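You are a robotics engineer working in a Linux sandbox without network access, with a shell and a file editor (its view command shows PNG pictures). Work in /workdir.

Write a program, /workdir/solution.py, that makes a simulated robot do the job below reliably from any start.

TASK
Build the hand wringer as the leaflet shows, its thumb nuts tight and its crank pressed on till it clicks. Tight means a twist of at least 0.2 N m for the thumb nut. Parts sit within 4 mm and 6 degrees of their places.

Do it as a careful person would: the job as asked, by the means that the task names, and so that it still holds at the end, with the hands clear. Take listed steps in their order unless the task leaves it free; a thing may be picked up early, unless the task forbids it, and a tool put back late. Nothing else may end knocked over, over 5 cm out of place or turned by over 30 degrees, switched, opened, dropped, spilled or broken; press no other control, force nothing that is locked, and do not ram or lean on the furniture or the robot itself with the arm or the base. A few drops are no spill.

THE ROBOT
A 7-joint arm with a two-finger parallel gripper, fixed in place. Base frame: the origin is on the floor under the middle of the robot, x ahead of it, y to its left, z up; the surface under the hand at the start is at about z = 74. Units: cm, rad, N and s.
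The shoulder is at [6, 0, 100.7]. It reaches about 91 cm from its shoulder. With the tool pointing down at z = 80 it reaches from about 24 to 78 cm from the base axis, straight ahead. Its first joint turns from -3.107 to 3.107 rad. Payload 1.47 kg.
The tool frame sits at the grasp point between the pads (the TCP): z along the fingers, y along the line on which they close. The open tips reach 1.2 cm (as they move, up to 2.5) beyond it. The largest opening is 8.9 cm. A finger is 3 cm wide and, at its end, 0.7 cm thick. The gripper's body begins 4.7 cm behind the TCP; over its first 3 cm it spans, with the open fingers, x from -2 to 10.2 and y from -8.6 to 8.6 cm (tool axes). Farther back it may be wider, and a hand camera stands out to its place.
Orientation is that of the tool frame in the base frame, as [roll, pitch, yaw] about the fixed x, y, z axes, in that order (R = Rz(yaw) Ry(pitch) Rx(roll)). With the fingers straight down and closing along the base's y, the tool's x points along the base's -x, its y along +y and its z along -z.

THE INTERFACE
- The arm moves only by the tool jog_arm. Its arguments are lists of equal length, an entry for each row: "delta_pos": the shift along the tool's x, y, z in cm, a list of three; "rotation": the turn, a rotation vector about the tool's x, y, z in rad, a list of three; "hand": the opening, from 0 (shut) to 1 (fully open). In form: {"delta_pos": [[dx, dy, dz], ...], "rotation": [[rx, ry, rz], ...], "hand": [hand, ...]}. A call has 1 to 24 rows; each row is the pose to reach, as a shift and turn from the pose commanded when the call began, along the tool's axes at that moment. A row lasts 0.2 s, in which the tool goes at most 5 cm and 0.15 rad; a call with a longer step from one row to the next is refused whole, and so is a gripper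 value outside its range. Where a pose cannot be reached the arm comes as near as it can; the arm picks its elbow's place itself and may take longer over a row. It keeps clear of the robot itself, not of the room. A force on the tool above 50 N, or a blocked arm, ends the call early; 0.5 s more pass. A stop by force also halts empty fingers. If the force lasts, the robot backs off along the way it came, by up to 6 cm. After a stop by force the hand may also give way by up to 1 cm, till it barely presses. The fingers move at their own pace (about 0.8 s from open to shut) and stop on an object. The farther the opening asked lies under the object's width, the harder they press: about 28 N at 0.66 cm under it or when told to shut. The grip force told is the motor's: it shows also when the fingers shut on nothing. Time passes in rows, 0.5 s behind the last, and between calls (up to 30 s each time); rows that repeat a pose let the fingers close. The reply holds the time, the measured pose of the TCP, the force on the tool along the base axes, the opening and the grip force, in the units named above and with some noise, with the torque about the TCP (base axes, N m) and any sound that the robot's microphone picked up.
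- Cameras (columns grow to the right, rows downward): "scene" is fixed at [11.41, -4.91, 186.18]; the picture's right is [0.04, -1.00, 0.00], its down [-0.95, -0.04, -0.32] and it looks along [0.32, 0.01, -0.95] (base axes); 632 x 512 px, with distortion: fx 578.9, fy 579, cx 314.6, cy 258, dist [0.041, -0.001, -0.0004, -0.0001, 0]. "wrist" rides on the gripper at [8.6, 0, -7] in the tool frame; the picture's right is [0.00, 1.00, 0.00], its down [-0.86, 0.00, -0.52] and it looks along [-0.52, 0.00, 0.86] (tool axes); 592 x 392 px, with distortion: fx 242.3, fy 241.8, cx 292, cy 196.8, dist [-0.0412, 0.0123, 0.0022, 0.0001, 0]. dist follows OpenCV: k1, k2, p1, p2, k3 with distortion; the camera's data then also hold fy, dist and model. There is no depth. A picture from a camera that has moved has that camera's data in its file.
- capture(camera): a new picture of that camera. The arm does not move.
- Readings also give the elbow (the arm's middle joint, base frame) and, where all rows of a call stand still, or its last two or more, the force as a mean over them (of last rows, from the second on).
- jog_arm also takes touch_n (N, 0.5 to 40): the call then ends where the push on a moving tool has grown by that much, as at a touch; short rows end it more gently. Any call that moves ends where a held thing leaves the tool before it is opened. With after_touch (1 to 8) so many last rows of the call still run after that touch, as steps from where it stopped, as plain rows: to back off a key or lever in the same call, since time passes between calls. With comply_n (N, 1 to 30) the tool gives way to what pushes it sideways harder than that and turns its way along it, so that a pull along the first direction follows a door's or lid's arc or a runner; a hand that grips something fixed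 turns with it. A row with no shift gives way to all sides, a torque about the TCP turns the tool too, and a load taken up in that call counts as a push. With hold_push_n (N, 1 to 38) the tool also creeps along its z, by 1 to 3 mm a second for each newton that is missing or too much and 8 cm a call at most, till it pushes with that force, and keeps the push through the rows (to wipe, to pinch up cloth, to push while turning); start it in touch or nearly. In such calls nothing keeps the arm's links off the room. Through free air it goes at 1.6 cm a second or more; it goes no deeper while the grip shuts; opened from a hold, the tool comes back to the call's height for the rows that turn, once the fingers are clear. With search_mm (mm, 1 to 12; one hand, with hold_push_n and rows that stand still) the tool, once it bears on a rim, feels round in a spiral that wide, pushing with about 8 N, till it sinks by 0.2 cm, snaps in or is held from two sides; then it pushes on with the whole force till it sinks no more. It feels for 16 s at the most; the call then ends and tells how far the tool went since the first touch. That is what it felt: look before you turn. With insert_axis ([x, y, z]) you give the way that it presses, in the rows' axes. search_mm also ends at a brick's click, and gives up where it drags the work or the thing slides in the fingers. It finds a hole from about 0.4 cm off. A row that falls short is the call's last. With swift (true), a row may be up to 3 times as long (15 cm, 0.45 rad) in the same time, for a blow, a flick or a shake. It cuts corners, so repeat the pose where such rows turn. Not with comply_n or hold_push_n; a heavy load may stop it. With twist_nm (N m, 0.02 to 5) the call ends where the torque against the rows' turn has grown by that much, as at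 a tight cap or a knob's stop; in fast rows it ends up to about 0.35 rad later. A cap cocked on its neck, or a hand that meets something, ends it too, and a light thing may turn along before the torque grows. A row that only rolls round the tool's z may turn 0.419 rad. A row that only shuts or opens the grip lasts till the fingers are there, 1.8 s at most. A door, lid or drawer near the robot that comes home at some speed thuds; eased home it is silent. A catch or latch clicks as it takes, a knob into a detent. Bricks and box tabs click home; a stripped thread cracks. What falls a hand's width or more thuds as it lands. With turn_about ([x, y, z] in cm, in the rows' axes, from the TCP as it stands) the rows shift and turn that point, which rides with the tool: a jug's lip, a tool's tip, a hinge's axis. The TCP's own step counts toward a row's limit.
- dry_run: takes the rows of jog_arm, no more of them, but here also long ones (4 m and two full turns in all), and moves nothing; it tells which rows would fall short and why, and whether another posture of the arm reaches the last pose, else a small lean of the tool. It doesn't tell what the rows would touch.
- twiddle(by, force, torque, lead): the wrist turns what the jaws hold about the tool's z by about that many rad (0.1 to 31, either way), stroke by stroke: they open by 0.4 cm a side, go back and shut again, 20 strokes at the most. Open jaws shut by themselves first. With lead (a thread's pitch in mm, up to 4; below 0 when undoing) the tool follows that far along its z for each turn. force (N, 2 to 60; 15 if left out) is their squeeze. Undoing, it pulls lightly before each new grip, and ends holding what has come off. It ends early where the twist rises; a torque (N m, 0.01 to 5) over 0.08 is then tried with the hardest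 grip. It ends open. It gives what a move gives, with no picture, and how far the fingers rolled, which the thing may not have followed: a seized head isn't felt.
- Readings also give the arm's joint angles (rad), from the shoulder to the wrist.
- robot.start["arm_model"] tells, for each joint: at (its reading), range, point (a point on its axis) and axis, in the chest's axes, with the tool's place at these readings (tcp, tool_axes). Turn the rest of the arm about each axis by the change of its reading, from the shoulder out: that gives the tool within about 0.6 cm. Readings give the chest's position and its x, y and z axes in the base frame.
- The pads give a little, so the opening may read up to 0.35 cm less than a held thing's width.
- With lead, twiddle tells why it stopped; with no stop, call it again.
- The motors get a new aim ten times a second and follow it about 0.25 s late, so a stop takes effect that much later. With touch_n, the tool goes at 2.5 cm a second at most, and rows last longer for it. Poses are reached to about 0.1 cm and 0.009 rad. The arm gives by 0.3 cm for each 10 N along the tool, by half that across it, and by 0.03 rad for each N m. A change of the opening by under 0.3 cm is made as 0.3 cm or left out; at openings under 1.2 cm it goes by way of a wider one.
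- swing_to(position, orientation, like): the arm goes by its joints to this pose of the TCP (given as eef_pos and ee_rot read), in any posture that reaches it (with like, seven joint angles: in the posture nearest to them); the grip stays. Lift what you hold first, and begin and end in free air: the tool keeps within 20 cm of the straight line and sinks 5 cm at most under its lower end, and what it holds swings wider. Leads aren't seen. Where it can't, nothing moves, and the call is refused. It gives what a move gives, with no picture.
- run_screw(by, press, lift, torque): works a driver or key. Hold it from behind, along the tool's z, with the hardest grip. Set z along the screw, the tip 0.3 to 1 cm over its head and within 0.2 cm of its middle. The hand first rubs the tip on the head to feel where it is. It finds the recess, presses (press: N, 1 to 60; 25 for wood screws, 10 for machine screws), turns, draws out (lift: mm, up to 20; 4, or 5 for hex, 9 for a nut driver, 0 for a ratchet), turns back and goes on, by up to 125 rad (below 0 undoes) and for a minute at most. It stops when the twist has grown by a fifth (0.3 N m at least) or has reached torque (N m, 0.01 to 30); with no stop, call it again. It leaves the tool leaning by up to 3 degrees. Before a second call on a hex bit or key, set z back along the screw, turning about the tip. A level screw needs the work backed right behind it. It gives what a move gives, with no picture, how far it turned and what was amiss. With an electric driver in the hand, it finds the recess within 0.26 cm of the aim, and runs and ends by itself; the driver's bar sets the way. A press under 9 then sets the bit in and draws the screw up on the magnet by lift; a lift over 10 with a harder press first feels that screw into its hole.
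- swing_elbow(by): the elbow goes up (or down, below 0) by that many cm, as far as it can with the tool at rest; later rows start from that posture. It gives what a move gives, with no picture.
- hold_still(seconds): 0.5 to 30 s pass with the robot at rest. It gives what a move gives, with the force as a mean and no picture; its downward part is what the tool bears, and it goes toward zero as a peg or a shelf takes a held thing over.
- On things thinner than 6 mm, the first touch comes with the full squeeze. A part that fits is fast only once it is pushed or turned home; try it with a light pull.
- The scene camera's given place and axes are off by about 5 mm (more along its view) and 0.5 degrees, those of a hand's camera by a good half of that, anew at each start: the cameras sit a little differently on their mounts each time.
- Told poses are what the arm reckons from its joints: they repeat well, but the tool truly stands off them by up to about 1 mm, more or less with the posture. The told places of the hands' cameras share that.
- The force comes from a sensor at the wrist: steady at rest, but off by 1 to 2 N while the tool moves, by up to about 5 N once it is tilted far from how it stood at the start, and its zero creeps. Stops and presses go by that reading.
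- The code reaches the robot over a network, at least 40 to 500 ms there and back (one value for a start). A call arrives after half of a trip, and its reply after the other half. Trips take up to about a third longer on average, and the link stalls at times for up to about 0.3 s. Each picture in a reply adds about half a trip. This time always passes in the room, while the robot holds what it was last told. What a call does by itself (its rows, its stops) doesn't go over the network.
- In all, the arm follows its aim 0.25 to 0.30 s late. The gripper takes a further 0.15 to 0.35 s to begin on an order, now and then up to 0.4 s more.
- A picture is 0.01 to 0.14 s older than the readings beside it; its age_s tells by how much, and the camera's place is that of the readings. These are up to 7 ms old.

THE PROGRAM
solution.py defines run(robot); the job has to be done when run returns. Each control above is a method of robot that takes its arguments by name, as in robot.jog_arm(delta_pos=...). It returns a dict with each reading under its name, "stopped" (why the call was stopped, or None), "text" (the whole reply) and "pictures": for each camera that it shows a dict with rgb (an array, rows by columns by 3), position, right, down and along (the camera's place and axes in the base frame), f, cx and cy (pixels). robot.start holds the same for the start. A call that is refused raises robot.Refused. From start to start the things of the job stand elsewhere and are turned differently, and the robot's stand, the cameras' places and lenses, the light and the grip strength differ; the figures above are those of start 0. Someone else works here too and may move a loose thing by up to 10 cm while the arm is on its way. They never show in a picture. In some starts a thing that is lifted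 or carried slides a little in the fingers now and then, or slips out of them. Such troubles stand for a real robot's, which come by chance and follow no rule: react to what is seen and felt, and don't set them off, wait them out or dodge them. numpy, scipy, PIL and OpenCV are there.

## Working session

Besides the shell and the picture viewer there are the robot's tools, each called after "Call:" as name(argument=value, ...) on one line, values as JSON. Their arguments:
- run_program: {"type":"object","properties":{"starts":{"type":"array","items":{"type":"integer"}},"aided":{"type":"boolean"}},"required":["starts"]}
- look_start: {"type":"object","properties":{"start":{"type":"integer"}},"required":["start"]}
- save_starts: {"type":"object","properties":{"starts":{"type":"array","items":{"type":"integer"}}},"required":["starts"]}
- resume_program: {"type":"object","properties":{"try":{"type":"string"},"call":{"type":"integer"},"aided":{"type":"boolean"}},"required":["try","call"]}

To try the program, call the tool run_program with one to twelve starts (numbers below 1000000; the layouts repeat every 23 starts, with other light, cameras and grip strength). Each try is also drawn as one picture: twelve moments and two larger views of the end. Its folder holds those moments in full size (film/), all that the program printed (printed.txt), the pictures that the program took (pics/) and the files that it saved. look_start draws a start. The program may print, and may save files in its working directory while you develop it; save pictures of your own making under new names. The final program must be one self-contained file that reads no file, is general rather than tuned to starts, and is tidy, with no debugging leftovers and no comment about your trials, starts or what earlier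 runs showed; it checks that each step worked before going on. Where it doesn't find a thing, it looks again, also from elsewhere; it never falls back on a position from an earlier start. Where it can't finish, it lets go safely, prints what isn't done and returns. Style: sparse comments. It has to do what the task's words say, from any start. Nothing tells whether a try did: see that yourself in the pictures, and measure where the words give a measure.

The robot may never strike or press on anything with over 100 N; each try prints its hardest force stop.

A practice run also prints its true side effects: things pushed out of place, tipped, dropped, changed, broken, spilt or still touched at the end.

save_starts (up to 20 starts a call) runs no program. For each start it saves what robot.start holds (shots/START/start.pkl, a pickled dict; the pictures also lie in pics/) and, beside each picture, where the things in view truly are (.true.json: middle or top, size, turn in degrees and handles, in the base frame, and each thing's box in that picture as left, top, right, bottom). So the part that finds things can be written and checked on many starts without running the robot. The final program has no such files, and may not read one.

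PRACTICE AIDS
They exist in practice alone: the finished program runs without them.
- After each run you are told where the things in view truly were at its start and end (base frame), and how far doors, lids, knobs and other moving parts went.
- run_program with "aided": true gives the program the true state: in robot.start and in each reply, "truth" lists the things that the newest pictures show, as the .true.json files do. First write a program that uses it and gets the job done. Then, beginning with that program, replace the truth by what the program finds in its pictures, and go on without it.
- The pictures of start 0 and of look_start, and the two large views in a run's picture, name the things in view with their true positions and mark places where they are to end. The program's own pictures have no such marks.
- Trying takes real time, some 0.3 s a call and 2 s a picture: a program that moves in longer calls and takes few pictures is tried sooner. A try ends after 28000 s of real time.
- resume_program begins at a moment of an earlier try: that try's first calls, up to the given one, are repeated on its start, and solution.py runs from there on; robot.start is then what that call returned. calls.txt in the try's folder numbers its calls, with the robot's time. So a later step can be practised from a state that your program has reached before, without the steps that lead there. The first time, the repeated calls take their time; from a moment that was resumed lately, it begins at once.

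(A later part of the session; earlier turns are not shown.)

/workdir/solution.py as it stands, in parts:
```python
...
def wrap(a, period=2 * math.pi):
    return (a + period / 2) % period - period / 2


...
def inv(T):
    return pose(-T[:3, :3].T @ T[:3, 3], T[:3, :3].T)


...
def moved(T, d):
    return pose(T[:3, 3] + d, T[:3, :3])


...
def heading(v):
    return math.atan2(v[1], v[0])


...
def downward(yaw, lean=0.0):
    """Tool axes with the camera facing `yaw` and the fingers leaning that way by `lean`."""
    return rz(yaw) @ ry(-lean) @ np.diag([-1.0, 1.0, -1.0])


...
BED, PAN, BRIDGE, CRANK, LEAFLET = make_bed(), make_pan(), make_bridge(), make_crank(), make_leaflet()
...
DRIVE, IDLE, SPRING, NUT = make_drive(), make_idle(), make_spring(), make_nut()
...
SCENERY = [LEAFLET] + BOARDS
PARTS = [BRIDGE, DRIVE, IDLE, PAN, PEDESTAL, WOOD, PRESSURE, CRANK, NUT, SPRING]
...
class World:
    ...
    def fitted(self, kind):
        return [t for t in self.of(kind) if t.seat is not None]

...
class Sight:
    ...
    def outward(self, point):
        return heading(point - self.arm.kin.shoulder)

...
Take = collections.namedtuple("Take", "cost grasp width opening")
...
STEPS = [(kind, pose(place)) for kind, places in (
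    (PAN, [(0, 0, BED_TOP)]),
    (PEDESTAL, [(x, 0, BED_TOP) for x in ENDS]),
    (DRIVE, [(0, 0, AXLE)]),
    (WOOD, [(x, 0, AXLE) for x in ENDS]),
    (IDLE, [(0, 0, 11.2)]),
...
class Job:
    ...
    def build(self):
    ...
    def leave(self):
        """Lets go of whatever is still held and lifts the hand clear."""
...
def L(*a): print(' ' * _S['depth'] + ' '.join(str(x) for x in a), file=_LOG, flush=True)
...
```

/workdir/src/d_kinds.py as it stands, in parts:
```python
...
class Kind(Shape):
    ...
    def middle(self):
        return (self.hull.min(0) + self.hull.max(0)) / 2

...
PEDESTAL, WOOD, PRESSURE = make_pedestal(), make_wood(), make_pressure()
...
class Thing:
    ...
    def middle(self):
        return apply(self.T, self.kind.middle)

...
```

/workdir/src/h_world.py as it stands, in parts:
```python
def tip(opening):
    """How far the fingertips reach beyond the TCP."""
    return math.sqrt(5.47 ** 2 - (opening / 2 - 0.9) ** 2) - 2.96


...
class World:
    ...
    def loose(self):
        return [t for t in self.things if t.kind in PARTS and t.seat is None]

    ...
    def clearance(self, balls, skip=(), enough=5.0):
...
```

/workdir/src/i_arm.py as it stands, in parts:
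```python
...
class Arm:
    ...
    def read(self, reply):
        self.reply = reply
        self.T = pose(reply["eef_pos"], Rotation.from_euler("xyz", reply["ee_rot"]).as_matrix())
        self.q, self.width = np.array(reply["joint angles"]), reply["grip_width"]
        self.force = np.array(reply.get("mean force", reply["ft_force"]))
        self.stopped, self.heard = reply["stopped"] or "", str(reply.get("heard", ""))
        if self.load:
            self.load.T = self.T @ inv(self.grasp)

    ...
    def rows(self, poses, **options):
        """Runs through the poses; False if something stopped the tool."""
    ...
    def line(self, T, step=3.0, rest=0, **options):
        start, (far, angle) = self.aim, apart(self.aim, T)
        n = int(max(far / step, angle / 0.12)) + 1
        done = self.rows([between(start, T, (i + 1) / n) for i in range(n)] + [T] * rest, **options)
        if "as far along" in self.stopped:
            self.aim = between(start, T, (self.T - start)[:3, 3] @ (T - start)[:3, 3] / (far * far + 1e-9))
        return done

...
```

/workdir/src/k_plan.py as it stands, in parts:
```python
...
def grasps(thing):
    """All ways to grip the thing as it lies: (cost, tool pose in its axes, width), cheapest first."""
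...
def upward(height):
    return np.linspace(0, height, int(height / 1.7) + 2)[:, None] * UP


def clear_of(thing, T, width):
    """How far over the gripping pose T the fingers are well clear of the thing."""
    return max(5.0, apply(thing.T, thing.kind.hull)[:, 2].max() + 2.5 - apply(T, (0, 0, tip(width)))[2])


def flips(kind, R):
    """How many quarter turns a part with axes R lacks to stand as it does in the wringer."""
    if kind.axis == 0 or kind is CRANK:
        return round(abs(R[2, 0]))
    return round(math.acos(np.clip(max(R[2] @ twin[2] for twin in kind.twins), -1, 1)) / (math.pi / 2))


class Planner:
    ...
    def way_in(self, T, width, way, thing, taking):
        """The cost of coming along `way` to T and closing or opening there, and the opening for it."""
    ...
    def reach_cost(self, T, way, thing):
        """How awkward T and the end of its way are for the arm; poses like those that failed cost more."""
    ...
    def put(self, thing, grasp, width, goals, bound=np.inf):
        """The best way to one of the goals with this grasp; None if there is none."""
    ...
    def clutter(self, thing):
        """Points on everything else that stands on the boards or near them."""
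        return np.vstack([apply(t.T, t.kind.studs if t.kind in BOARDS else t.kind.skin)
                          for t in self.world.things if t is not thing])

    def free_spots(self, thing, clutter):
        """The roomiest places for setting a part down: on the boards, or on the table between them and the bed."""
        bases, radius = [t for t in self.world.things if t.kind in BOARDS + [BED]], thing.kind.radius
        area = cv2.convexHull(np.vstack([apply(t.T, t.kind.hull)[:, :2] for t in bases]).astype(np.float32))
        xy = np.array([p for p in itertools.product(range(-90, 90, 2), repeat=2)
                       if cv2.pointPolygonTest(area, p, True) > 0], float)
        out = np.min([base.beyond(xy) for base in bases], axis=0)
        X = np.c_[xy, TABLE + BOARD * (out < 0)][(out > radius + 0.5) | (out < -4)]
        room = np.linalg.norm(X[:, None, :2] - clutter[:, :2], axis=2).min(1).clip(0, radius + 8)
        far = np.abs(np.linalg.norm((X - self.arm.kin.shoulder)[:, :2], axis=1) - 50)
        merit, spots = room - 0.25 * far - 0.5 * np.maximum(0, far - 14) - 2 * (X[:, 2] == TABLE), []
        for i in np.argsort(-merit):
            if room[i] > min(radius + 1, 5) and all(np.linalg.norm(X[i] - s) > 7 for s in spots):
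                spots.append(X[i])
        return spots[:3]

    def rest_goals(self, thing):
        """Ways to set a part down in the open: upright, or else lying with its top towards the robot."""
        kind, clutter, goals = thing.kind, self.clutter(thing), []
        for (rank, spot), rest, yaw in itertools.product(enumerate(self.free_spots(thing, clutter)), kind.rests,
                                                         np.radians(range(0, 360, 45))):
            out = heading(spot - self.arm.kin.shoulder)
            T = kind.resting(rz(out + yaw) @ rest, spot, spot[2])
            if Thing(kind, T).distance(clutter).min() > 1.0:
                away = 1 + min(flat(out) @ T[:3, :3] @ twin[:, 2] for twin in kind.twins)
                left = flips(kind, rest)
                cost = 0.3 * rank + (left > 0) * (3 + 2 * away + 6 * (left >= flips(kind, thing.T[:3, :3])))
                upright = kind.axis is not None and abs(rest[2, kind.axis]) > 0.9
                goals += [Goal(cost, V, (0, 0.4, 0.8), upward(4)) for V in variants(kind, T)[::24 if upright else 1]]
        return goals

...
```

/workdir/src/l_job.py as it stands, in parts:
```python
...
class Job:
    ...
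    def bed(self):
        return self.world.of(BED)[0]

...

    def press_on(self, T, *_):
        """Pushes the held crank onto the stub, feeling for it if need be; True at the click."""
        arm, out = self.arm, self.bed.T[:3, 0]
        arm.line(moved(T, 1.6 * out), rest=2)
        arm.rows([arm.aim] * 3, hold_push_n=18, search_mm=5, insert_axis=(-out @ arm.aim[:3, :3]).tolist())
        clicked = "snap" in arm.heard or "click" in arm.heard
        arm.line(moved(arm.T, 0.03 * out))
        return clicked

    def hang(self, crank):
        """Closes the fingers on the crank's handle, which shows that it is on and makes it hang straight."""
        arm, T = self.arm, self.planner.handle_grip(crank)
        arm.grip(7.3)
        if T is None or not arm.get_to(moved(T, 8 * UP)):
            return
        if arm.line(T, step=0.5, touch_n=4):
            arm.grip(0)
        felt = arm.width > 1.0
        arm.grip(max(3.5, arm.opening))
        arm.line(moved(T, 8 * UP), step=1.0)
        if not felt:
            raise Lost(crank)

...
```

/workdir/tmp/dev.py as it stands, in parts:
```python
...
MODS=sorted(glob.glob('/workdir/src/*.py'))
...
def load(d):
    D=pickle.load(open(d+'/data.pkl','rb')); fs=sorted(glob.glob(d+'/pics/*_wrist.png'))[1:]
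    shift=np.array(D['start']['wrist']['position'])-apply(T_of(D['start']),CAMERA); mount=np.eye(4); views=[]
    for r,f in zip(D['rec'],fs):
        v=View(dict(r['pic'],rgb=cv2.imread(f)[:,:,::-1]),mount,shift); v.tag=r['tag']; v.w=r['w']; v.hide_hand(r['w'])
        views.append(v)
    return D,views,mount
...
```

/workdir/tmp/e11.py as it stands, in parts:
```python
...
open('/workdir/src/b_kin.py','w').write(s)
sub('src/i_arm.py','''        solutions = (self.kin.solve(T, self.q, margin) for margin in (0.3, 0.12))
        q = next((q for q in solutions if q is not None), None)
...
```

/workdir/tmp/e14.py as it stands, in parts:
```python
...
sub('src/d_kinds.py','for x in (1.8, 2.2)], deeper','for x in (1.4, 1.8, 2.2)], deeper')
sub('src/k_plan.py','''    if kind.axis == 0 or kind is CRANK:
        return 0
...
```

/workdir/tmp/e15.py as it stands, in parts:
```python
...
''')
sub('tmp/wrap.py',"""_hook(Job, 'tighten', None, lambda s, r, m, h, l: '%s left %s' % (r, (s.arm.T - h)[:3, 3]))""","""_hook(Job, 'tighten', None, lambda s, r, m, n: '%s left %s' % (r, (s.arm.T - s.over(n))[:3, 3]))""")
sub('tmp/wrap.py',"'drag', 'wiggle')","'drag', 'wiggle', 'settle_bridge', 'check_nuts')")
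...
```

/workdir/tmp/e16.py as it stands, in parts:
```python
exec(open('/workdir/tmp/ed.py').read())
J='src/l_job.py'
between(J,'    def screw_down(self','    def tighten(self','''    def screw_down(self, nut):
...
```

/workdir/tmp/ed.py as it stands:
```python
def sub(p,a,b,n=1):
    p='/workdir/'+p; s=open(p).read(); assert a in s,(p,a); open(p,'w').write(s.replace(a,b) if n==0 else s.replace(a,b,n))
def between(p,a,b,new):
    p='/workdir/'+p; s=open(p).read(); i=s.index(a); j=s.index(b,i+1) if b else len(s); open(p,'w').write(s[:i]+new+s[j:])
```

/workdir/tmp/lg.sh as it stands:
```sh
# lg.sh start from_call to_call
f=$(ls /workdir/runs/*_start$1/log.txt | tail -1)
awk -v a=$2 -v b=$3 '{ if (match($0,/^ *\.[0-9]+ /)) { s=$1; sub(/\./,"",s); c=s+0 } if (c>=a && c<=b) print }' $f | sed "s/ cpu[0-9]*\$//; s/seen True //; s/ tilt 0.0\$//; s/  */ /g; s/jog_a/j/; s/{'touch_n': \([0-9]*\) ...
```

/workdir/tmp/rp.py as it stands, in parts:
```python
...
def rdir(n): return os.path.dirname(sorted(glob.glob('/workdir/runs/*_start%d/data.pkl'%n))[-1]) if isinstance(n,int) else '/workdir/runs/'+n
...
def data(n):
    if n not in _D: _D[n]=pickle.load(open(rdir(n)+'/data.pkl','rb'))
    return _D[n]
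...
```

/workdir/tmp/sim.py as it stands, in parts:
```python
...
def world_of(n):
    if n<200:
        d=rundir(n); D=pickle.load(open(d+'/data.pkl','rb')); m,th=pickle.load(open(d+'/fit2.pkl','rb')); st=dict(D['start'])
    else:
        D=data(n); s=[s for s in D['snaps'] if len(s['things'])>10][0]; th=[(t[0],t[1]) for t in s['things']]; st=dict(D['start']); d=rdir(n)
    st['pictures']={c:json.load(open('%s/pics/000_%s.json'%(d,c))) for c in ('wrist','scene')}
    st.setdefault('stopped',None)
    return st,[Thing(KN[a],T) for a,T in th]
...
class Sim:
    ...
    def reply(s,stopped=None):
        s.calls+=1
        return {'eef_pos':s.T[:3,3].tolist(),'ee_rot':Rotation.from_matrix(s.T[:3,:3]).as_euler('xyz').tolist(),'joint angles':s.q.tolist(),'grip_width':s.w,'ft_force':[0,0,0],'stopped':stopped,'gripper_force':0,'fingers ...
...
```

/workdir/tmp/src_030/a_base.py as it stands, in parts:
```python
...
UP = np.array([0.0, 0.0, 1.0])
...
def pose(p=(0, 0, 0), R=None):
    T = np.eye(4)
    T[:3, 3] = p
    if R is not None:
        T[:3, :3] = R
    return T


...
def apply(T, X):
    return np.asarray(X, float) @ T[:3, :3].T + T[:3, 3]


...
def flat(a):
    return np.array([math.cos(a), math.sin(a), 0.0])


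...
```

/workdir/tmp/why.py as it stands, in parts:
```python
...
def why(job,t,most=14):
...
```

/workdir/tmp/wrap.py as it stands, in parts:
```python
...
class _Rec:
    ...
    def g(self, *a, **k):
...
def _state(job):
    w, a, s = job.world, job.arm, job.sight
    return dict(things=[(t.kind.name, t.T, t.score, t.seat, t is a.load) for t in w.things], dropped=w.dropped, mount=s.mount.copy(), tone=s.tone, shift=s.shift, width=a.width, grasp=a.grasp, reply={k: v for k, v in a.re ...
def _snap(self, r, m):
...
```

```bash
cd /workdir && export OMP_NUM_THREADS=1 OPENBLAS_NUM_THREADS=1 && cat tmp/why.py; cat > tmp/t59.py <<'E'
import sys; sys.argv=['x','-']
exec(open('/workdir/tmp/why.py').read())
n,th=pickle.load(open('/workdir/tmp/fail_271_1.pkl','rb'))
st,_=world_of(n); r=Sim(st); job=Job(r); r.job=job
for name,T,seat in th:
    t=Thing(KN[name],T); t.seat=seat; job.world.things.append(t)
t=[t for t in job.world.loose() if t.kind is PEDESTAL][0]; print(t.T.round(2))
P=job.planner; goals=P.rest_goals(t)
print(collections.Counter((flips(t.kind,g.pose[:3,:3]),round(g.cost,1)) for g in goals))
print(P.free_spots(t,P.clutter(t)))
G=grasps(t); print(len(G),collections.Counter(round(math.degrees(math.acos(-(t.T@g)[2,2]))) for c,g,w in G))
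E
python3 tmp/t59.py
```

```text
import sys; a=sys.argv[1:]; sys.argv=['x','-']
exec(open('/workdir/tmp/sim.py').read())
def failed(n,seed):
    n,th=pickle.load(open('/workdir/tmp/fail_%s_%s.pkl'%(n,seed),'rb')); st,_=world_of(n); r=Sim(st); job=Job(r); r.job=job
    for name,T,seat in th: t=Thing(KN[name],T); t.seat=seat; job.world.things.append(t)
    return job
def blocker(w,balls,skip=()):
    c=[(round(float((t.distance(balls[:,:3])-balls[:,3]).min()-t.kind.berth),2),t.kind.name[:8]) for t in w.things if t not in skip]+[(round(float((balls[:,2]-balls[:,3]).min()-TABLE),2),'table')]
    return min(c)
def why(job,t,most=14):
    P=job.planner; print(t.kind.name,t.middle,'tilt %.0f'%tilt(t),'r%.0f'%np.linalg.norm((t.middle-job.arm.kin.shoulder)[:2]),[(o.kind.name[:6],round(float(o.distance(apply(t.T,t.kind.skin)).min()),1)) for o in job.world.things if o is not t and o.distance(apply(t.T,t.kind.skin)).min()<4])
    rows=[]
    for cost,g,wd in grasps(t):
        T=t.T@g; way=upward(clear_of(t,T,wd)); balls=np.vstack([placed(moved(T,s),hand_balls(round(min(OPEN,wd+.7),1))) for s in way])
        b=min(blocker(job.world,balls),blocker(job.world,placed(T,hand_balls(round(wd,1))),[t])); rc=P.reach_cost(T,way,t)
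        rows.append((rc==np.inf,-b[0],'%.1f w%.1f lean %.0f %s'%(cost,wd,math.degrees(math.acos(-T[2,2])),apply(g,(0,0,tip(wd))).round(1)),b,'reach %.1f'%rc))
    print(len(rows),'grasps',sum(not r[0] for r in rows),'reachable')
    for r in sorted(rows)[:most]: print('   ',*r[2:])
if a and a[0]!='-':
    job=failed(a[0],a[1])
    for t in job.world.loose():
        if t.kind.name.startswith(a[2]): why(job,t,int(a[3]) if len(a)>3 else 6)
[[ 0.25  0.   -0.97 62.39]
 [-0.97  0.   -0.25 14.62]
 [ 0.    1.    0.   78.15]
 [ 0.    0.    0.    1.  ]]
Counter({(0, np.float64(0.0)): 16, (2, np.float64(11.0)): 16, (0, np.float64(0.3)): 12, (2, np.float64(11.3)): 12, (0, np.float64(0.6)): 12, (2, np.float64(11.6)): 12, (1, np.float64(9.6)): 10, (1, np.float64(13.0)): 8, (1, np.float64(12.4)): 8, (1, np.float64(11.0)): 8, (1, np.float64(11.3)): 8, (1, np.float64(9.9)): 6, (1, np.float64(12.7)): 6, (1, np.float64(9.0)): 4, (1, np.float64(11.6)): 4, (1, np.float64(10.2)): 4, (1, np.float64(13.3)): 2, (1, np.float64(9.3)): 2, (1, np.float64(13.6)): 2})
[array([60., 14., 74.]), array([48. , 38. , 74.9]), array([ 36. , -28. ,  74.9])]
520 Counter({12: 80, 21: 80, 30: 80, 37: 80, 45: 80, 60: 80, 0: 40})
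```

```bash
cd /workdir && export OMP_NUM_THREADS=1 OPENBLAS_NUM_THREADS=1 && cat >> tmp/t59.py <<'E'
better=[g for g in goals if flips(t.kind,g.pose[:3,:3])==0]
print([( _.kind.name,_.middle.round(0)) for _ in job.world.things if _.kind is PEDESTAL])
k=0
for c,g,w in G:
    T=t.T@g; way=upward(clear_of(t,T,w)); tight,op=P.way_in(T,w,way,t,True); rc=P.reach_cost(T,way,t)
    Z=(better[0].pose@g)[2,2]
    if Z<-.25:
        k+=1
        if k<25: print('%.1f w%.1f lean %.0f'%(c,w,math.degrees(math.acos(-T[2,2]))),apply(g,(0,0,tip(w))).round(1),'tight %.1f rc %.1f Z %.2f'%(tight,rc,Z),P.put(t,g,w,better) is not None)
print(k)
E
python3 tmp/t59.py | tail -28; grep -n "def rest_goals" -A16 tmp/src_030/k_plan.py | head -5
```

```text
[array([60., 14., 74.]), array([48. , 38. , 74.9]), array([ 36. , -28. ,  74.9])]
520 Counter({12: 80, 21: 80, 30: 80, 37: 80, 45: 80, 60: 80, 0: 40})
[('pedestal block', array([45., 11., 79.])), ('pedestal block', array([60., 14., 78.]))]
0.3 w2.2 lean 21 [ 0.  -1.3  2.5] tight inf rc 0.9 Z -0.36 True
0.3 w2.2 lean 21 [ 0.  -1.3  2.5] tight 0.0 rc 0.0 Z -0.36 False
0.4 w2.2 lean 21 [ 0.  -1.3  0.7] tight 0.0 rc 0.0 Z -0.36 False
0.4 w2.2 lean 21 [ 0.  -1.3  0.7] tight inf rc 0.9 Z -0.36 True
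0.4 w2.2 lean 21 [ 0.  -2.6  2.5] tight inf rc inf Z -0.36 True
0.4 w2.2 lean 21 [ 0.  -2.6  2.5] tight 2.0 rc inf Z -0.36 False
0.4 w2.2 lean 21 [0.  0.  2.5] tight inf rc 1.0 Z -0.36 True
0.4 w2.2 lean 21 [0.  0.  2.5] tight 0.0 rc 0.0 Z -0.36 False
0.5 w2.2 lean 21 [ 0.  -1.3  3.6] tight inf rc 0.9 Z -0.36 True
0.5 w2.2 lean 21 [ 0.  -1.3  3.6] tight 2.2 rc 0.0 Z -0.36 False
0.5 w2.2 lean 21 [ 0.  -2.6  0.7] tight inf rc inf Z -0.36 False
0.5 w2.2 lean 21 [ 0.  -2.6  0.7] tight inf rc inf Z -0.36 True
0.5 w2.2 lean 21 [0.  0.  0.7] tight 0.0 rc 0.0 Z -0.36 False
0.5 w2.2 lean 21 [0.  0.  0.7] tight inf rc 1.0 Z -0.36 True
0.5 w2.2 lean 21 [ 0.  -2.6  3.6] tight inf rc inf Z -0.36 True
0.5 w2.2 lean 21 [ 0.  -2.6  3.6] tight 5.8 rc inf Z -0.36 False
0.5 w2.2 lean 21 [0.  0.  3.6] tight inf rc 1.0 Z -0.36 True
0.5 w2.2 lean 21 [0.  0.  3.6] tight 0.0 rc 0.0 Z -0.36 False
0.5 w2.2 lean 21 [ 0.  -1.3  4.2] tight inf rc 0.0 Z -0.36 False
0.5 w2.2 lean 21 [ 0.  -1.3  4.2] tight inf rc 0.9 Z -0.36 True
0.6 w2.2 lean 21 [ 0.  -2.6  4.2] tight inf rc inf Z -0.36 False
0.6 w2.2 lean 21 [ 0.  -2.6  4.2] tight inf rc inf Z -0.36 True
0.6 w2.2 lean 21 [0.  0.  4.2] tight 1.1 rc 0.0 Z -0.36 False
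0.6 w2.2 lean 21 [0.  0.  4.2] tight inf rc 1.0 Z -0.36 True
200
246:    def rest_goals(self, thing):
247-        """Ways to set a part down in the open: upright, or else lying with its top towards the robot."""
248-        kind, clutter, goals = thing.kind, self.clutter(thing), []
249-        for (rank, spot), rest, yaw in itertools.product(enumerate(self.free_spots(thing, clutter)), kind.rests,
250-                                                         np.radians(range(0, 360, 45))):
```

```bash
cd /workdir && export OMP_NUM_THREADS=1 OPENBLAS_NUM_THREADS=1 && cat > tmp/e17.py <<'E'
exec(open('/workdir/tmp/ed.py').read())
P='src/k_plan.py'
sub(P,'''        for i in np.argsort(-merit):
''','''        for snag in self.snags:
            merit -= 5 * (np.linalg.norm(X[:, :2] - snag[:2, 3], axis=1) < 7)
        for i in np.argsort(-merit):
''')
between(P,'''                away = 1 + min(flat(out)''','''                upright = kind.axis is not None''','''                left, cost = flips(kind, rest), 0.3 * rank
                if left:
                    top = min((T[:3, :3] @ twin[:, 2] for twin in kind.twins), key=lambda top: top @ flat(out))
                    hand = np.array([[*(spot + f * (top + UP)), 6] for f in (9, 14)])
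                    cost += 5 + 2 * top @ flat(out) + 6 * (left >= flips(kind, thing.T[:3, :3]))
                    cost += 3 * (self.world.clearance(hand, [thing]) < 0)
''')
sub(P,'''        """Ways to set a part down in the open: upright, or else lying with its top towards the robot."""''','''        """Ways to set a part down in the open: upright, or else lying with its top free and towards the robot."""''')
E
python3 tmp/e17.py && bash tmp/mk.sh; (python3 tmp/sim.py 1 271 272 273 274 > tmp/o1.txt 2>&1 &  python3 tmp/sim.py 2 283 289 291 287 > tmp/o2.txt 2>&1; wait); cat tmp/o1.txt tmp/o2.txt | grep -v "  plan"
```

```text
ok
== 271 layout 18 seed 1 ok missing 0 calls 405 t1800 cpu68
    set down pedestal block flips 1 drop 0 9.6 
== 272 layout 19 seed 1 ok missing 0 calls 401 t1829 cpu61
    set down spring flips 1 drop 0 9.2 
== 273 layout 20 seed 1 ok missing 0 calls 406 t1806 cpu104
    set down thumb nut flips 0 drop 0 0.2 
    set down thumb nut flips 0 drop 0 0.0 
== 274 layout 21 seed 1 ok missing 1 calls 359 t1468 cpu49
    set down crank flips 0 drop 0 0.0 
== 283 layout 7 seed 2 ok missing 0 calls 460 t1902 cpu88
    CLOSE 0.19 steer travel thumb nut 
    set down thumb nut flips 0 drop 0.8 1.9 
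    set down crank flips 1 drop 0 9.3 
    set down crank flips 0 drop 0.8 3.2 
== 289 layout 13 seed 2 ok missing 0 calls 444 t1867 cpu114
    set down thumb nut flips 1 drop 0.8 8.8 
    set down thumb nut flips 0 drop 0.8 3.2 
    set down crank flips 0 drop 0 0.1 
== 291 layout 15 seed 2 ok missing 0 calls 399 t1810 cpu67
    set down pedestal block flips 0 drop 0.8 1.7 
    LOWQ1 [-0.32 -0.87 -0.06  2.71  0.28  1.43  2.72] get_to 
== 287 layout 11 seed 2 ok missing 0 calls 396 t1788 cpu67
```

```bash
cd /workdir && export OMP_NUM_THREADS=1 OPENBLAS_NUM_THREADS=1 && cat > tmp/mkres.py <<'E'
# mkres.py BODYFILE run:call ...   builds a solution.py that goes on from the capture call of these tries
import sys; a=sys.argv[1:]; __name__='x'
exec(open('/workdir/tmp/rp.py').read())
import base64,zlib
ST=[]
for x in a[1:]:
    n,c=x.split(':'); D=data(n); s=[s for s in D['snaps'] if s['call']<=int(c)][-1]; print(n,'snap',s['n'],'call',s['call'],s['by'],'todo',s['todo'],'t',s['reply']['time'])
    st=dict(D['start']); st['pictures']={c:json.load(open('%s/pics/000_%s.json'%(rdir(n),c))) for c in ('wrist','scene')}
    ST.append(({k:v for k,v in s.items() if k not in('pic','truth')},st))
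src=''.join(open(m).read() for m in MODS)+open('/workdir/tmp/wrap.py').read()
src+='\nimport base64,zlib\n_ST=pickle.loads(zlib.decompress(base64.b64decode(%r)))\n'%base64.b64encode(zlib.compress(pickle.dumps(ST)))
src+='''
def _restore(robot):
    s,st=min(_ST,key=lambda x:np.linalg.norm(np.array(x[0]['reply']['eef_pos'])-robot.start['eef_pos']))
    KN={k.name:k for k in PARTS+SCENERY+[BED]}
    st=dict(st); st.update(s['reply']); st.update({k:v for k,v in robot.start.items() if k not in('pictures','arm_model')}); st['stopped']=None; robot.start=st
    job=Job(robot); w,a,g=job.world,job.arm,job.sight; w.dropped=s['dropped']
    for name,T,score,seat,held in s['things']:
        t=Thing(KN[name],T); t.score,t.seat=score,seat; w.things.append(t)
        if held: a.load,a.grasp=t,s['grasp']
    g.mount,g.tone,g.shift=s['mount'].copy(),s['tone'],s['shift']; job.todo=STEPS[len(STEPS)-s['todo']:]
    if 'holds' in s:
        for i,h in s['holds']: job.holds[w.things[i]]=Take(*h)
    else:
      for t in w.fitted(NUT)+w.fitted(BRIDGE):
        wd,z=(2.6,1.0) if t.kind is NUT else (1.4,1.5); out=g.outward(t.middle)+math.pi
        yaw=out if t.kind is NUT else min((heading(t.T[:3,0])+k*math.pi for k in (0,1)),key=lambda y:abs(wrap(y-out)))
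        job.holds[t]=Take(0,inv(t.T)@pose(t.T[:3,3]+UP*(z+tip(wd)),downward(yaw)),wd,wd+1.4)
    return job
'''+open(a[0]).read()
open('/workdir/solution.py','w').write(src)
E
cat > tmp/body1.py <<'E'
def _run(robot):
    job=_restore(robot); job.todo.pop(0)
    job.sight.survey=job.choose_end=lambda:None
    try: job.build()
    except (Trouble, Failure, robot.Refused) as why: print('not done',why)
    job.leave()
E
python3 - <<'E'
exec(open('/workdir/tmp/ed.py').read())
sub('tmp/wrap.py',"todo=len(job.todo),","todo=len(job.todo), holds=[(w.things.index(t), tuple(h)) for t, h in job.holds.items() if t in w.things],")
E
python3 tmp/mkres.py tmp/body1.py 030_start275:434 030_start292:588; sed -n '430,437p' runs/030_start275/calls.txt;  sed -n '585,590p' runs/030_start292/calls.txt; python3 -c "import runpy; runpy.run_path('solution.py')"
```

```text
030_start275 snap 115 call 434 <lambda> todo 6 t 859.7
030_start292 snap 146 call 588 <lambda> todo 2 t 1664.2
430 853.2 s jog_arm
431 856.5 s jog_arm
432 858.3 s jog_arm
433 859.7 s jog_arm
434 860.0 s capture
435 862.4 s jog_arm
436 865.3 s swing_to
437 865.6 s capture
585 1662.7 s jog_arm
586 1664.2 s jog_arm
587 1664.3 s capture
588 1666.5 s jog_arm
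589 1669.3 s swing_to
590 1669.5 s capture
```

Call:
resume_program(try="030_start275", call=434, aided=true)

```text
start 275: the program ran to its end; ended at 1976 s after 238 calls; force stops 0; side effects: none; picture: runs/031_start275/film.png
truly, at the start (base frame, cm): wringer bed middle [33.7, 37.7, 82.5], turned -179.0 degrees; drip pan middle [9.0, 64.9, 75.7], turned 44.0 degrees; pedestal block middle [45.1, 11.5, 77.4], turned 43.0 degrees; wooden block middle [49.0, 15.4, 76.9], turned 43.0 degrees; pressure block middle [52.9, 19.2, 76.7], turned 43.0 degrees; pedestal block middle [53.9, 2.7, 77.4], turned 47.0 degrees; wooden block middle [56.4, 5.6, 76.9], turned 44.0 degrees; pressure block middle [61.7, 10.5, 76.7], turned 47.0 degrees; drive roller middle [18.6, 55.3, 76.9], turned -46.0 degrees; idle roller middle [13.6, 60.2, 76.9], turned -46.0 degrees; wringer bridge middle [3.4, 70.6, 76.2], turned 44.0 degrees; pressure spring middle [43.7, 22.8, 75.2], turned 179.0 degrees; pressure spring middle [59.6, 17.8, 76.1], turned 109.0 degrees; pressure spring middle [73.0, 20.6, 76.1], turned 127.0 degrees; pressure spring middle [70.2, 4.1, 75.2], turned 24.0 degrees; thumb nut middle [52.1, 27.2, 75.7], turned 54.0 degrees
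truly, at the end (base frame, cm): wringer bed middle [33.7, 37.7, 82.5], turned -179.0 degrees; drip pan middle [33.8, 37.8, 76.9], turned 1.0 degrees; pedestal block middle [22.2, 37.7, 78.6], turned -179.0 degrees; wooden block middle [45.3, 37.9, 83.1], turned -179.0 degrees; pressure block middle [45.3, 37.8, 87.0], turned -179.0 degrees; pedestal block middle [45.2, 37.9, 78.6], turned 180.0 degrees; wooden block middle [22.1, 37.7, 83.1], turned -179.0 degrees; pressure block middle [22.1, 37.7, 87.0], turned -179.0 degrees; drive roller middle [35.3, 37.7, 81.1], turned -89.0 degrees; idle roller middle [33.7, 37.8, 85.2], turned -90.0 degrees; wringer bridge middle [33.7, 37.8, 90.7], turned 1.0 degrees; pressure spring middle [22.3, 34.7, 88.2], turned -44.0 degrees; pressure spring middle [45.3, 34.9, 88.2], turned -111.0 degrees; pressure spring middle [45.2, 40.9, 88.2], turned -147.0 degrees; pressure spring middle [22.2, 40.7, 88.2], turned 102.0 degrees; thumb nut middle [22.2, 40.6, 91.0], turned 151.0 degrees
```

```bash
cd /workdir; cat runs/031_start275/printed.txt; grep -E "STEP|tighten|twidd|settle|wiggle|check_nuts|check_seat|press_on|hold_push|!!|find_bed" runs/031_start275/log.txt | sed 's/  */ /g' | cut -c1-330
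```

```text
STEP thumb nut [-11.5 -3. 16.2] call 0
 > find_bed ()
 find_bed [] cpu0
 .31 twidd {'by': 31, 'torque': 0.3, 'lead': 1.25} t979 [22.29, 34.5, 94.43] F [-0.45, 0.42, -0.48] [-0.08, -0.11, -0.03] w 4.04 the twist at the wrist rose to the torque asked for ('fingers rolled', 12.689) ('strokes', 7)
 tighten (True, 12.689) left [-0. -0.05 0.64] cpu0
 .32 twidd {'by': -3, 'torque': 0.8999999999999999, 'lead': -1.25} t1002 [22.32, 34.49, 94.47] F [-0.18, 0.36, -0.41] [-0.11, -0.07, -0.02] w 3.92 ('fingers rolled', -3.002) ('strokes', 3)
 check_seat True seen True s0.35 d[ 0.05 -0.05 0.04] a[ 0.96 -2.16 0.07] terr [-29.89 7.35 15.28] tilt 0.0 cpu0
 > settle_bridge
 > wiggle
 > wiggle
 .51 twidd {'by': 31, 'torque': 0.3, 'lead': 1.25} t1115 [22.31, 34.51, 93.62] F [-0.28, 0.37, -0.42] [-0.06, -0.08, -0.03] w 4.08 ('fingers rolled', 18.5) ('strokes', 7)
 .53 twidd {'by': 31, 'torque': 0.3, 'lead': 1.25} t1163 [22.31, 34.5, 93.58] F [-0.12, 0.45, -0.6] [-0.09, -0.06, -0.03] w 4.04 the twist at the wrist rose to the torque asked for ('fingers rolled', 8.098) ('strokes', 5)
 tighten (True, 26.598) left [ 0.09 -0.03 -0.19] cpu0
 check_seat True seen True s0.59 d[0.05 0.01 0.01] a[ 1.44 -0.1 -0. ] terr [-29.89 7.32 15.34] tilt 0.0 cpu0
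STEP thumb nut [11.5 3. 16.2] call 56
 .81 twidd {'by': 31, 'torque': 0.3, 'lead': 1.25} t1280 [45.22, 40.79, 93.9] F [-0.54, 0.52, -1.08] [-0.11, -0.1, -0.04] w 4.04 ('fingers rolled', 18.5) ('strokes', 7)
 .83 twidd {'by': 31, 'torque': 0.3, 'lead': 1.25} t1342 [45.22, 40.84, 93.35] F [-0.3, 0.42, -0.65] [-0.11, -0.09, -0.04] w 4.04 ('fingers rolled', 15.708) ('strokes', 6)
 .85 twidd {'by': 31, 'torque': 0.3, 'lead': 1.25} t1368 [45.28, 40.78, 93.44] F [-0.58, 0.29, -0.77] [-0.04, -0.09, -0.04] w 3.96 the twist at the wrist rose to the torque asked for ('fingers rolled', 1.902) ('strokes', 3)
 tighten (True, 36.11) left [ 0.19 -0.01 0.05] cpu0
 check_seat True seen True s0.66 d[ 0.12 0.02 -0.08] a[ 2.28 -1.14 -0.01] terr [-7.03 13.65 15.4 ] tilt 0.0 cpu0
STEP thumb nut [-11.5 3. 16.2] call 88
 .116 twidd {'by': 31, 'torque': 0.3, 'lead': 1.25} t1489 [22.19, 40.54, 93.99] F [-1.1, 0.2, -0.86] [-0.08, -0.19, -0.05] w 4.08 ('fingers rolled', 18.5) ('strokes', 7)
 .118 twidd {'by': 31, 'torque': 0.3, 'lead': 1.25} t1553 [22.22, 40.52, 93.39] F [-0.93, 0.17, -1.15] [-0.03, -0.14, -0.05] w 4.08 ('fingers rolled', 15.708) ('strokes', 6)
 .120 twidd {'by': 31, 'torque': 0.3, 'lead': 1.25} t1580 [22.22, 40.49, 93.58] F [-0.66, 0.22, -1.2] [-0.06, -0.13, -0.06] w 4.04 the twist at the wrist rose to the torque asked for ('fingers rolled', 2.304) ('strokes', 3)
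 tighten (True, 36.512) left [ 0.09 -0.15 0.27] cpu0
 check_seat True seen True s0.51 d[ 0.06 -0.07 -0.01] a[ 0.69 -0.36 -0.01] terr [-0.07 0.14 0.03] tilt 0.0 cpu0
STEP thumb nut [11.5 -3. 16.2] call 123
 > find_bed ()
 find_bed [] cpu0
 .154 twidd {'by': 31, 'torque': 0.3, 'lead': 1.25} t1702 [45.26, 34.81, 94.05] F [-1.1, 0.32, -1.06] [-0.08, -0.18, -0.05] w 4.04 ('fingers rolled', 17.977) ('strokes', 7)
 .156 twidd {'by': 31, 'torque': 0.3, 'lead': 1.25} t1765 [45.29, 34.83, 93.75] F [-1.34, 0.51, -1.14] [-0.08, -0.22, -0.06] w 4.04 ('fingers rolled', 15.708) ('strokes', 6)
 .158 twidd {'by': 31, 'torque': 0.3, 'lead': 1.25} t1791 [45.34, 34.8, 93.6] F [-1.17, 0.22, -0.83] [-0.05, -0.21, -0.06] w 3.96 the twist at the wrist rose to the torque asked for ('fingers rolled', 2.321) ('strokes', 3)
 tighten (True, 36.006) left [ 0.15 -0.17 0.2 ] cpu0
 check_seat True seen True s0.70 d[ 0.06 -0.1 -0.15] a[ 0.2 0.04 -0. ] terr [22.96 -5.59 0.08] tilt 0.0 cpu0
> check_nuts
 .167 twidd {'by': 31, 'torque': 0.3, 'lead': 1.25} t1817 [22.27, 40.69, 93.54] F [-0.96, -0.13, -1.13] [-0.07, -0.23, -0.06] w 4.04 the twist at the wrist rose to the torque asked for ('fingers rolled', 0.017) ('strokes', 2)
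 tighten (True, 0.017) left [ 0.11 -0.01 0.24] cpu0
 .174 twidd {'by': 31, 'torque': 0.3, 'lead': 1.25} t1839 [22.33, 34.65, 93.98] F [-0.83, 0.31, -1.27] [-0.06, -0.12, -0.07] w 4.04 the twist at the wrist rose to the torque asked for ('fingers rolled', 0.175) ('strokes', 2)
 tighten (True, 0.175) left [ 0.11 -0.06 0.18] cpu0
 .181 twidd {'by': 31, 'torque': 0.3, 'lead': 1.25} t1861 [45.31, 40.88, 93.56] F [-0.76, -0.11, -0.84] [0.02, -0.14, -0.05] w 4.04 the twist at the wrist rose to the torque asked for ('fingers rolled', 0.384) ('strokes', 2)
 tighten (True, 0.384) left [ 0.12 -0.05 0.2 ] cpu0
 .189 twidd {'by': 31, 'torque': 0.3, 'lead': 1.25} t1885 [45.16, 34.84, 93.56] F [-0.79, -0.01, -1.04] [-0.04, -0.16, -0.06] w 4.04 the twist at the wrist rose to the torque asked for ('fingers rolled', 0.367) ('strokes', 2)
 tighten (True, 0.367) left [ 0. -0.04 0.18] cpu0
STEP crank [15.1 0. 7.1] call 191
 > find_bed ()
 find_bed [] cpu1
 .227 jog_a 3 [0. 0. 0.] {'hold_push_n': 18, 'search_mm': 5, 'insert_axis': [-0.9795775183613251, 0.004473277217549585, 0.20101710203861547]} t1953 [50.81, 40.13, 82.63] F [3.53, 0.85, -3.47] [-0.04, -0.13, -0.1] w 6.79 snap row 3: it sank and bears again, or is held from two sides; the commanded pose is now the measured one
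 press_on True left [-0.39 -0.08 -0.01] cpu0
```

View /workdir/runs/031_start275/film.png

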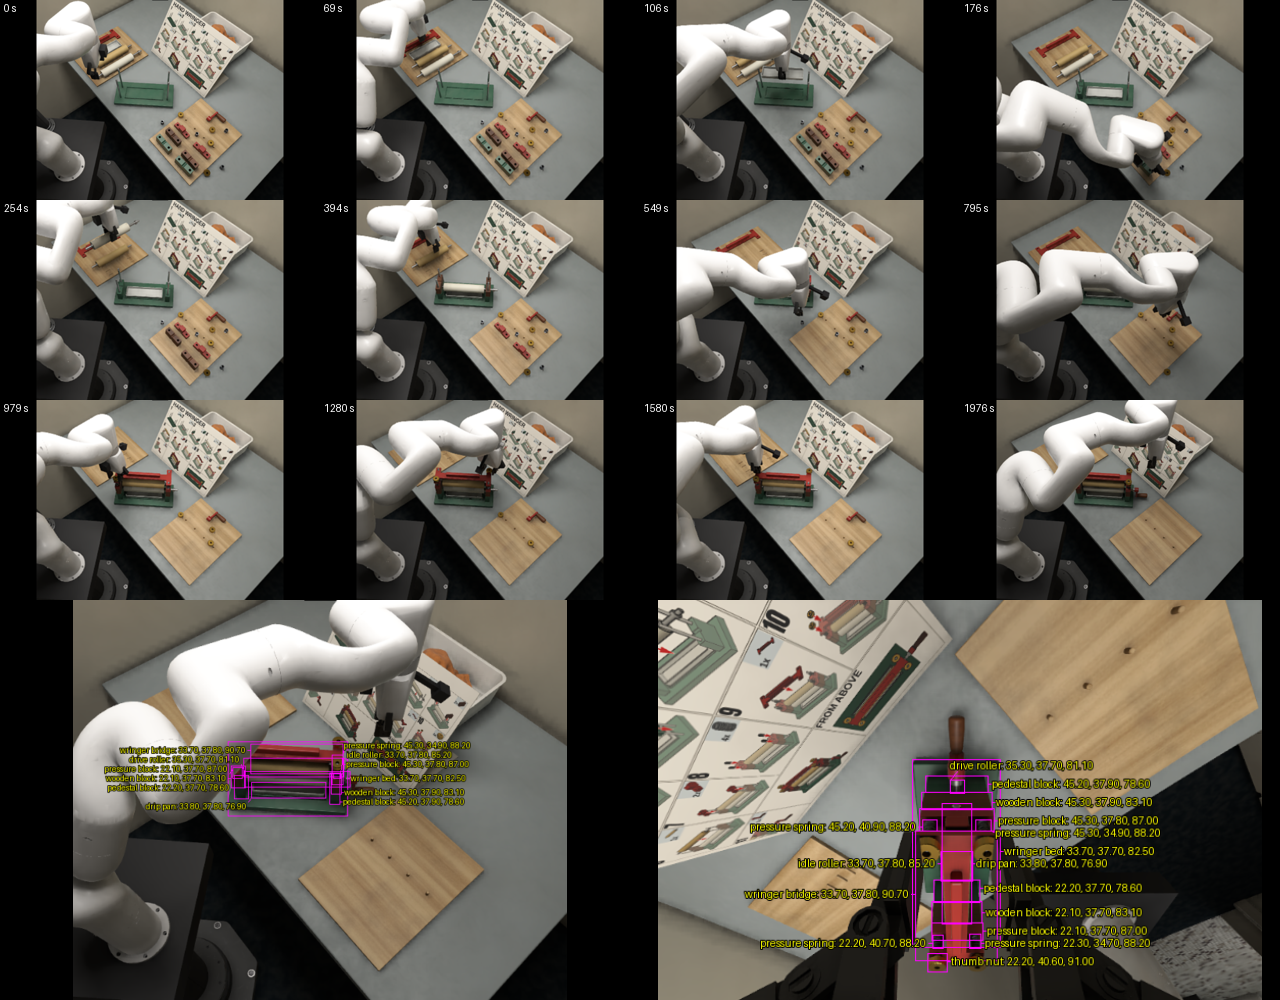

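```bash
cd /workdir && bash tmp/lg.sh 275 222 999 200; cat tmp/t42.py; grep -E "^(030|031)" -r /dev/null; for n in 289 270 272 273 274 291 283 292 271 276 287 275; do echo -n "$n:$((n%23)) "; done
```

```text
 .222 swing t1944 [53.7 40.26 94.66] F [-1.1 0.6 -2.1] [-0.12 -0.16 -0.03] w 6.79 
 .223 j 3 [1.43 0.03 7.06] t1945 [53.75 40.26 87.5] F [-0.7 0.4 -1.6] [-0.08 -0.09 -0.03] w 6.79 
 .224 j 2 [0.95 0.02 4.7 ] T12 t1948 [53.7 40.26 82.62] F [-0.4 0.1 -2.3] [-0.04 -0.04 -0.04] w 6.79 
 snap #45
 check_load True s0.82 d[-0. 0. 0.] a[0.02 0.02 0.01] 
 track_bed False seen False s0.00 d[ 0.01 -0.02 -0.05] a[0. 0. 0.05]
 > to [51.21 40.2 82.64]
 .226 j 3 [-0.88 0. 0.18] t1950 [52.82 40.25 82.65] F [-0.8 0.28 -2.01] [-0.07 -0.07 -0.05] w 6.79 
 .227 j 3 [0. 0. 0.] {hold_push_n: 18 search_mm: 5 insert_axis: [-0.9795775183613251 0.004473277217549585 0.20101710203861547]} t1953 [50.81 40.13 82.63] F [3.53 0.85 -3.47] [-0.04 -0.13 -0.1] w 6.79 
 .228 j 1 [ 0.03 -0. -0.01] t1954 [50.82 40.12 82.63] F [-0.1 0.5 -3.5] [0.02 -0.16 -0.11] w 6.79 
 press_on True left [-0.39 -0.08 -0.01]
 .229 j 3 [0. 0. 0.] t1956 [50.83 40.12 82.74] F [-0.67 0.45 -2.0] [-0.08 -0.12 -0.05] w 8.16 
 .230 j 3 [-1.02 -0.12 -5.91] t1958 [50.8 40.11 88.7] F [-0.6 0.1 -1.6] [-0.03 -0.09 -0.05] w 8.16 
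 > hang
 .231 j 3 [0. 0. 0.] t1960 [50.82 40.13 88.72] F [-0.4 0.01 -1.23] [-0.03 -0.08 -0.05] w 7.28 
 .232 j 2 [3.16 2.18 1.56] t1961 [53.65 37.98 86.6] F [-1.1 0.1 -1.6] [-0.02 -0.2 -0.06] w 7.28 
 .233 j 17 [-0.02 -0. 8. ] T4 t1966 [53.67 37.93 78.61] F [-0.6 0.1 -1.3] [-0.03 -0.13 -0.05] w 7.28 
 .234 j 3 [0. 0. 0.] t1968 [53.65 37.9 78.59] F [-0.83 -0.13 -1.38] [-0.02 -0.15 -0.05] w 2.16 
 .235 j 3 [0. 0. 0.] t1970 [53.64 37.9 78.59] F [-0.85 -0.1 -1.43] [0.03 -0.12 -0.05] w 3.52 
 .236 j 9 [ 0.02 0. -8. ] t1972 [53.63 37.92 86.61] F [-0.9 0.1 -1.3] [-0.03 -0.15 -0.06] w 3.52 
step done
.237 j 3 [0. 0. 0.] t1974 [53.63 37.92 86.61] F [-0.74 0.13 -1.13] [-0.04 -0.12 -0.06] w 3.52 
.238 j 6 [ 0.03 0. -16.53] t1976 [53.73 37.92 103.19] F [-0.8 0.1 -0.7] [-0.02 -0.15 -0.06] w 3.52 
END real 3295 cpu 24
__name__='x'
exec(open('/workdir/tmp/rp.py').read())
ims=[]
for n in ('018_start233','018_start240','021_start255','021_start258'):
    D=data(n); j=state(n,0); c=j.world.of(CRANK)[0]; others=[t for t in j.world.things if t is not c]
    ks=[s['n'] for s in D['snaps'][-3:] if not any(t[4] for t in s['things']) and s['by'] in('mount','<lambda>','visit') and [t for t in s['things'] if t[0]=='crank'][0][3] is not None]
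    views=[view_at(n,k) for k in ks]; res=[]
    for a in range(-100,101,2):
        g=Thing(CRANK,j.bed.T@STEPS[-1][1]@pose(R=rx(math.radians(a))))
        if judge(g,views,others): res.append((round(float(g.score),2),a))
    print(n,ks,sorted(res)[::-1][:5])
    g=Thing(CRANK,j.bed.T@STEPS[-1][1])
    for v in (views*3)[:3]: ims.append(big(v,others+[g],g,3,(140,100)))
grid(ims,cols=3)
289:13 270:17 272:19 273:20 274:21 291:15 283:7 292:16 271:18 276:0 287:11 275:22 
```

```bash
cd /workdir && export OMP_NUM_THREADS=1 OPENBLAS_NUM_THREADS=1 && cat > tmp/e18.py <<'E'
exec(open('/workdir/tmp/ed.py').read())
J='src/l_job.py'
between(J,'    def press_on(self','    def hang(self','''    def press_on(self, T, *_):
        """Pushes the held crank onto the stub, feeling for it if need be; True at the click."""
        arm, out = self.arm, self.bed.T[:3, 0]
        arm.line(moved(T, 1.6 * out), rest=2)
        arm.line(T, step=0.08, touch_n=3)
        if not arm.clicked:
            arm.rows([arm.aim] * 3, hold_push_n=18, search_mm=5, insert_axis=(-out @ arm.aim[:3, :3]).tolist())
        clicked = arm.clicked
        arm.line(moved(arm.T, 0.03 * out))
        return clicked

''')
sub('src/i_arm.py','''        self.stopped, self.heard = reply["stopped"] or "", str(reply.get("heard", ""))
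''','''        self.stopped = reply["stopped"] or ""
        self.clicked = any(sound in str(reply.get("heard", "")) for sound in ("snap", "click"))
''')
E
python3 tmp/e18.py && bash tmp/mk.sh && cat >> solution.py <<'E'
_po = Job.press_on
def _po2(self, T, *a):
    ang = 1000 * self.bed.T[0, 3]; d = 0.25 * (self.bed.T[:3, 1] * math.cos(ang) + UP * math.sin(ang)); L('inject', d)
    return _po(self, moved(T, d), *a)
Job.press_on = _po2
E
python3 -c "import runpy; runpy.run_path('solution.py')"; cp -r src tmp/src_032
```

```text
ok
```

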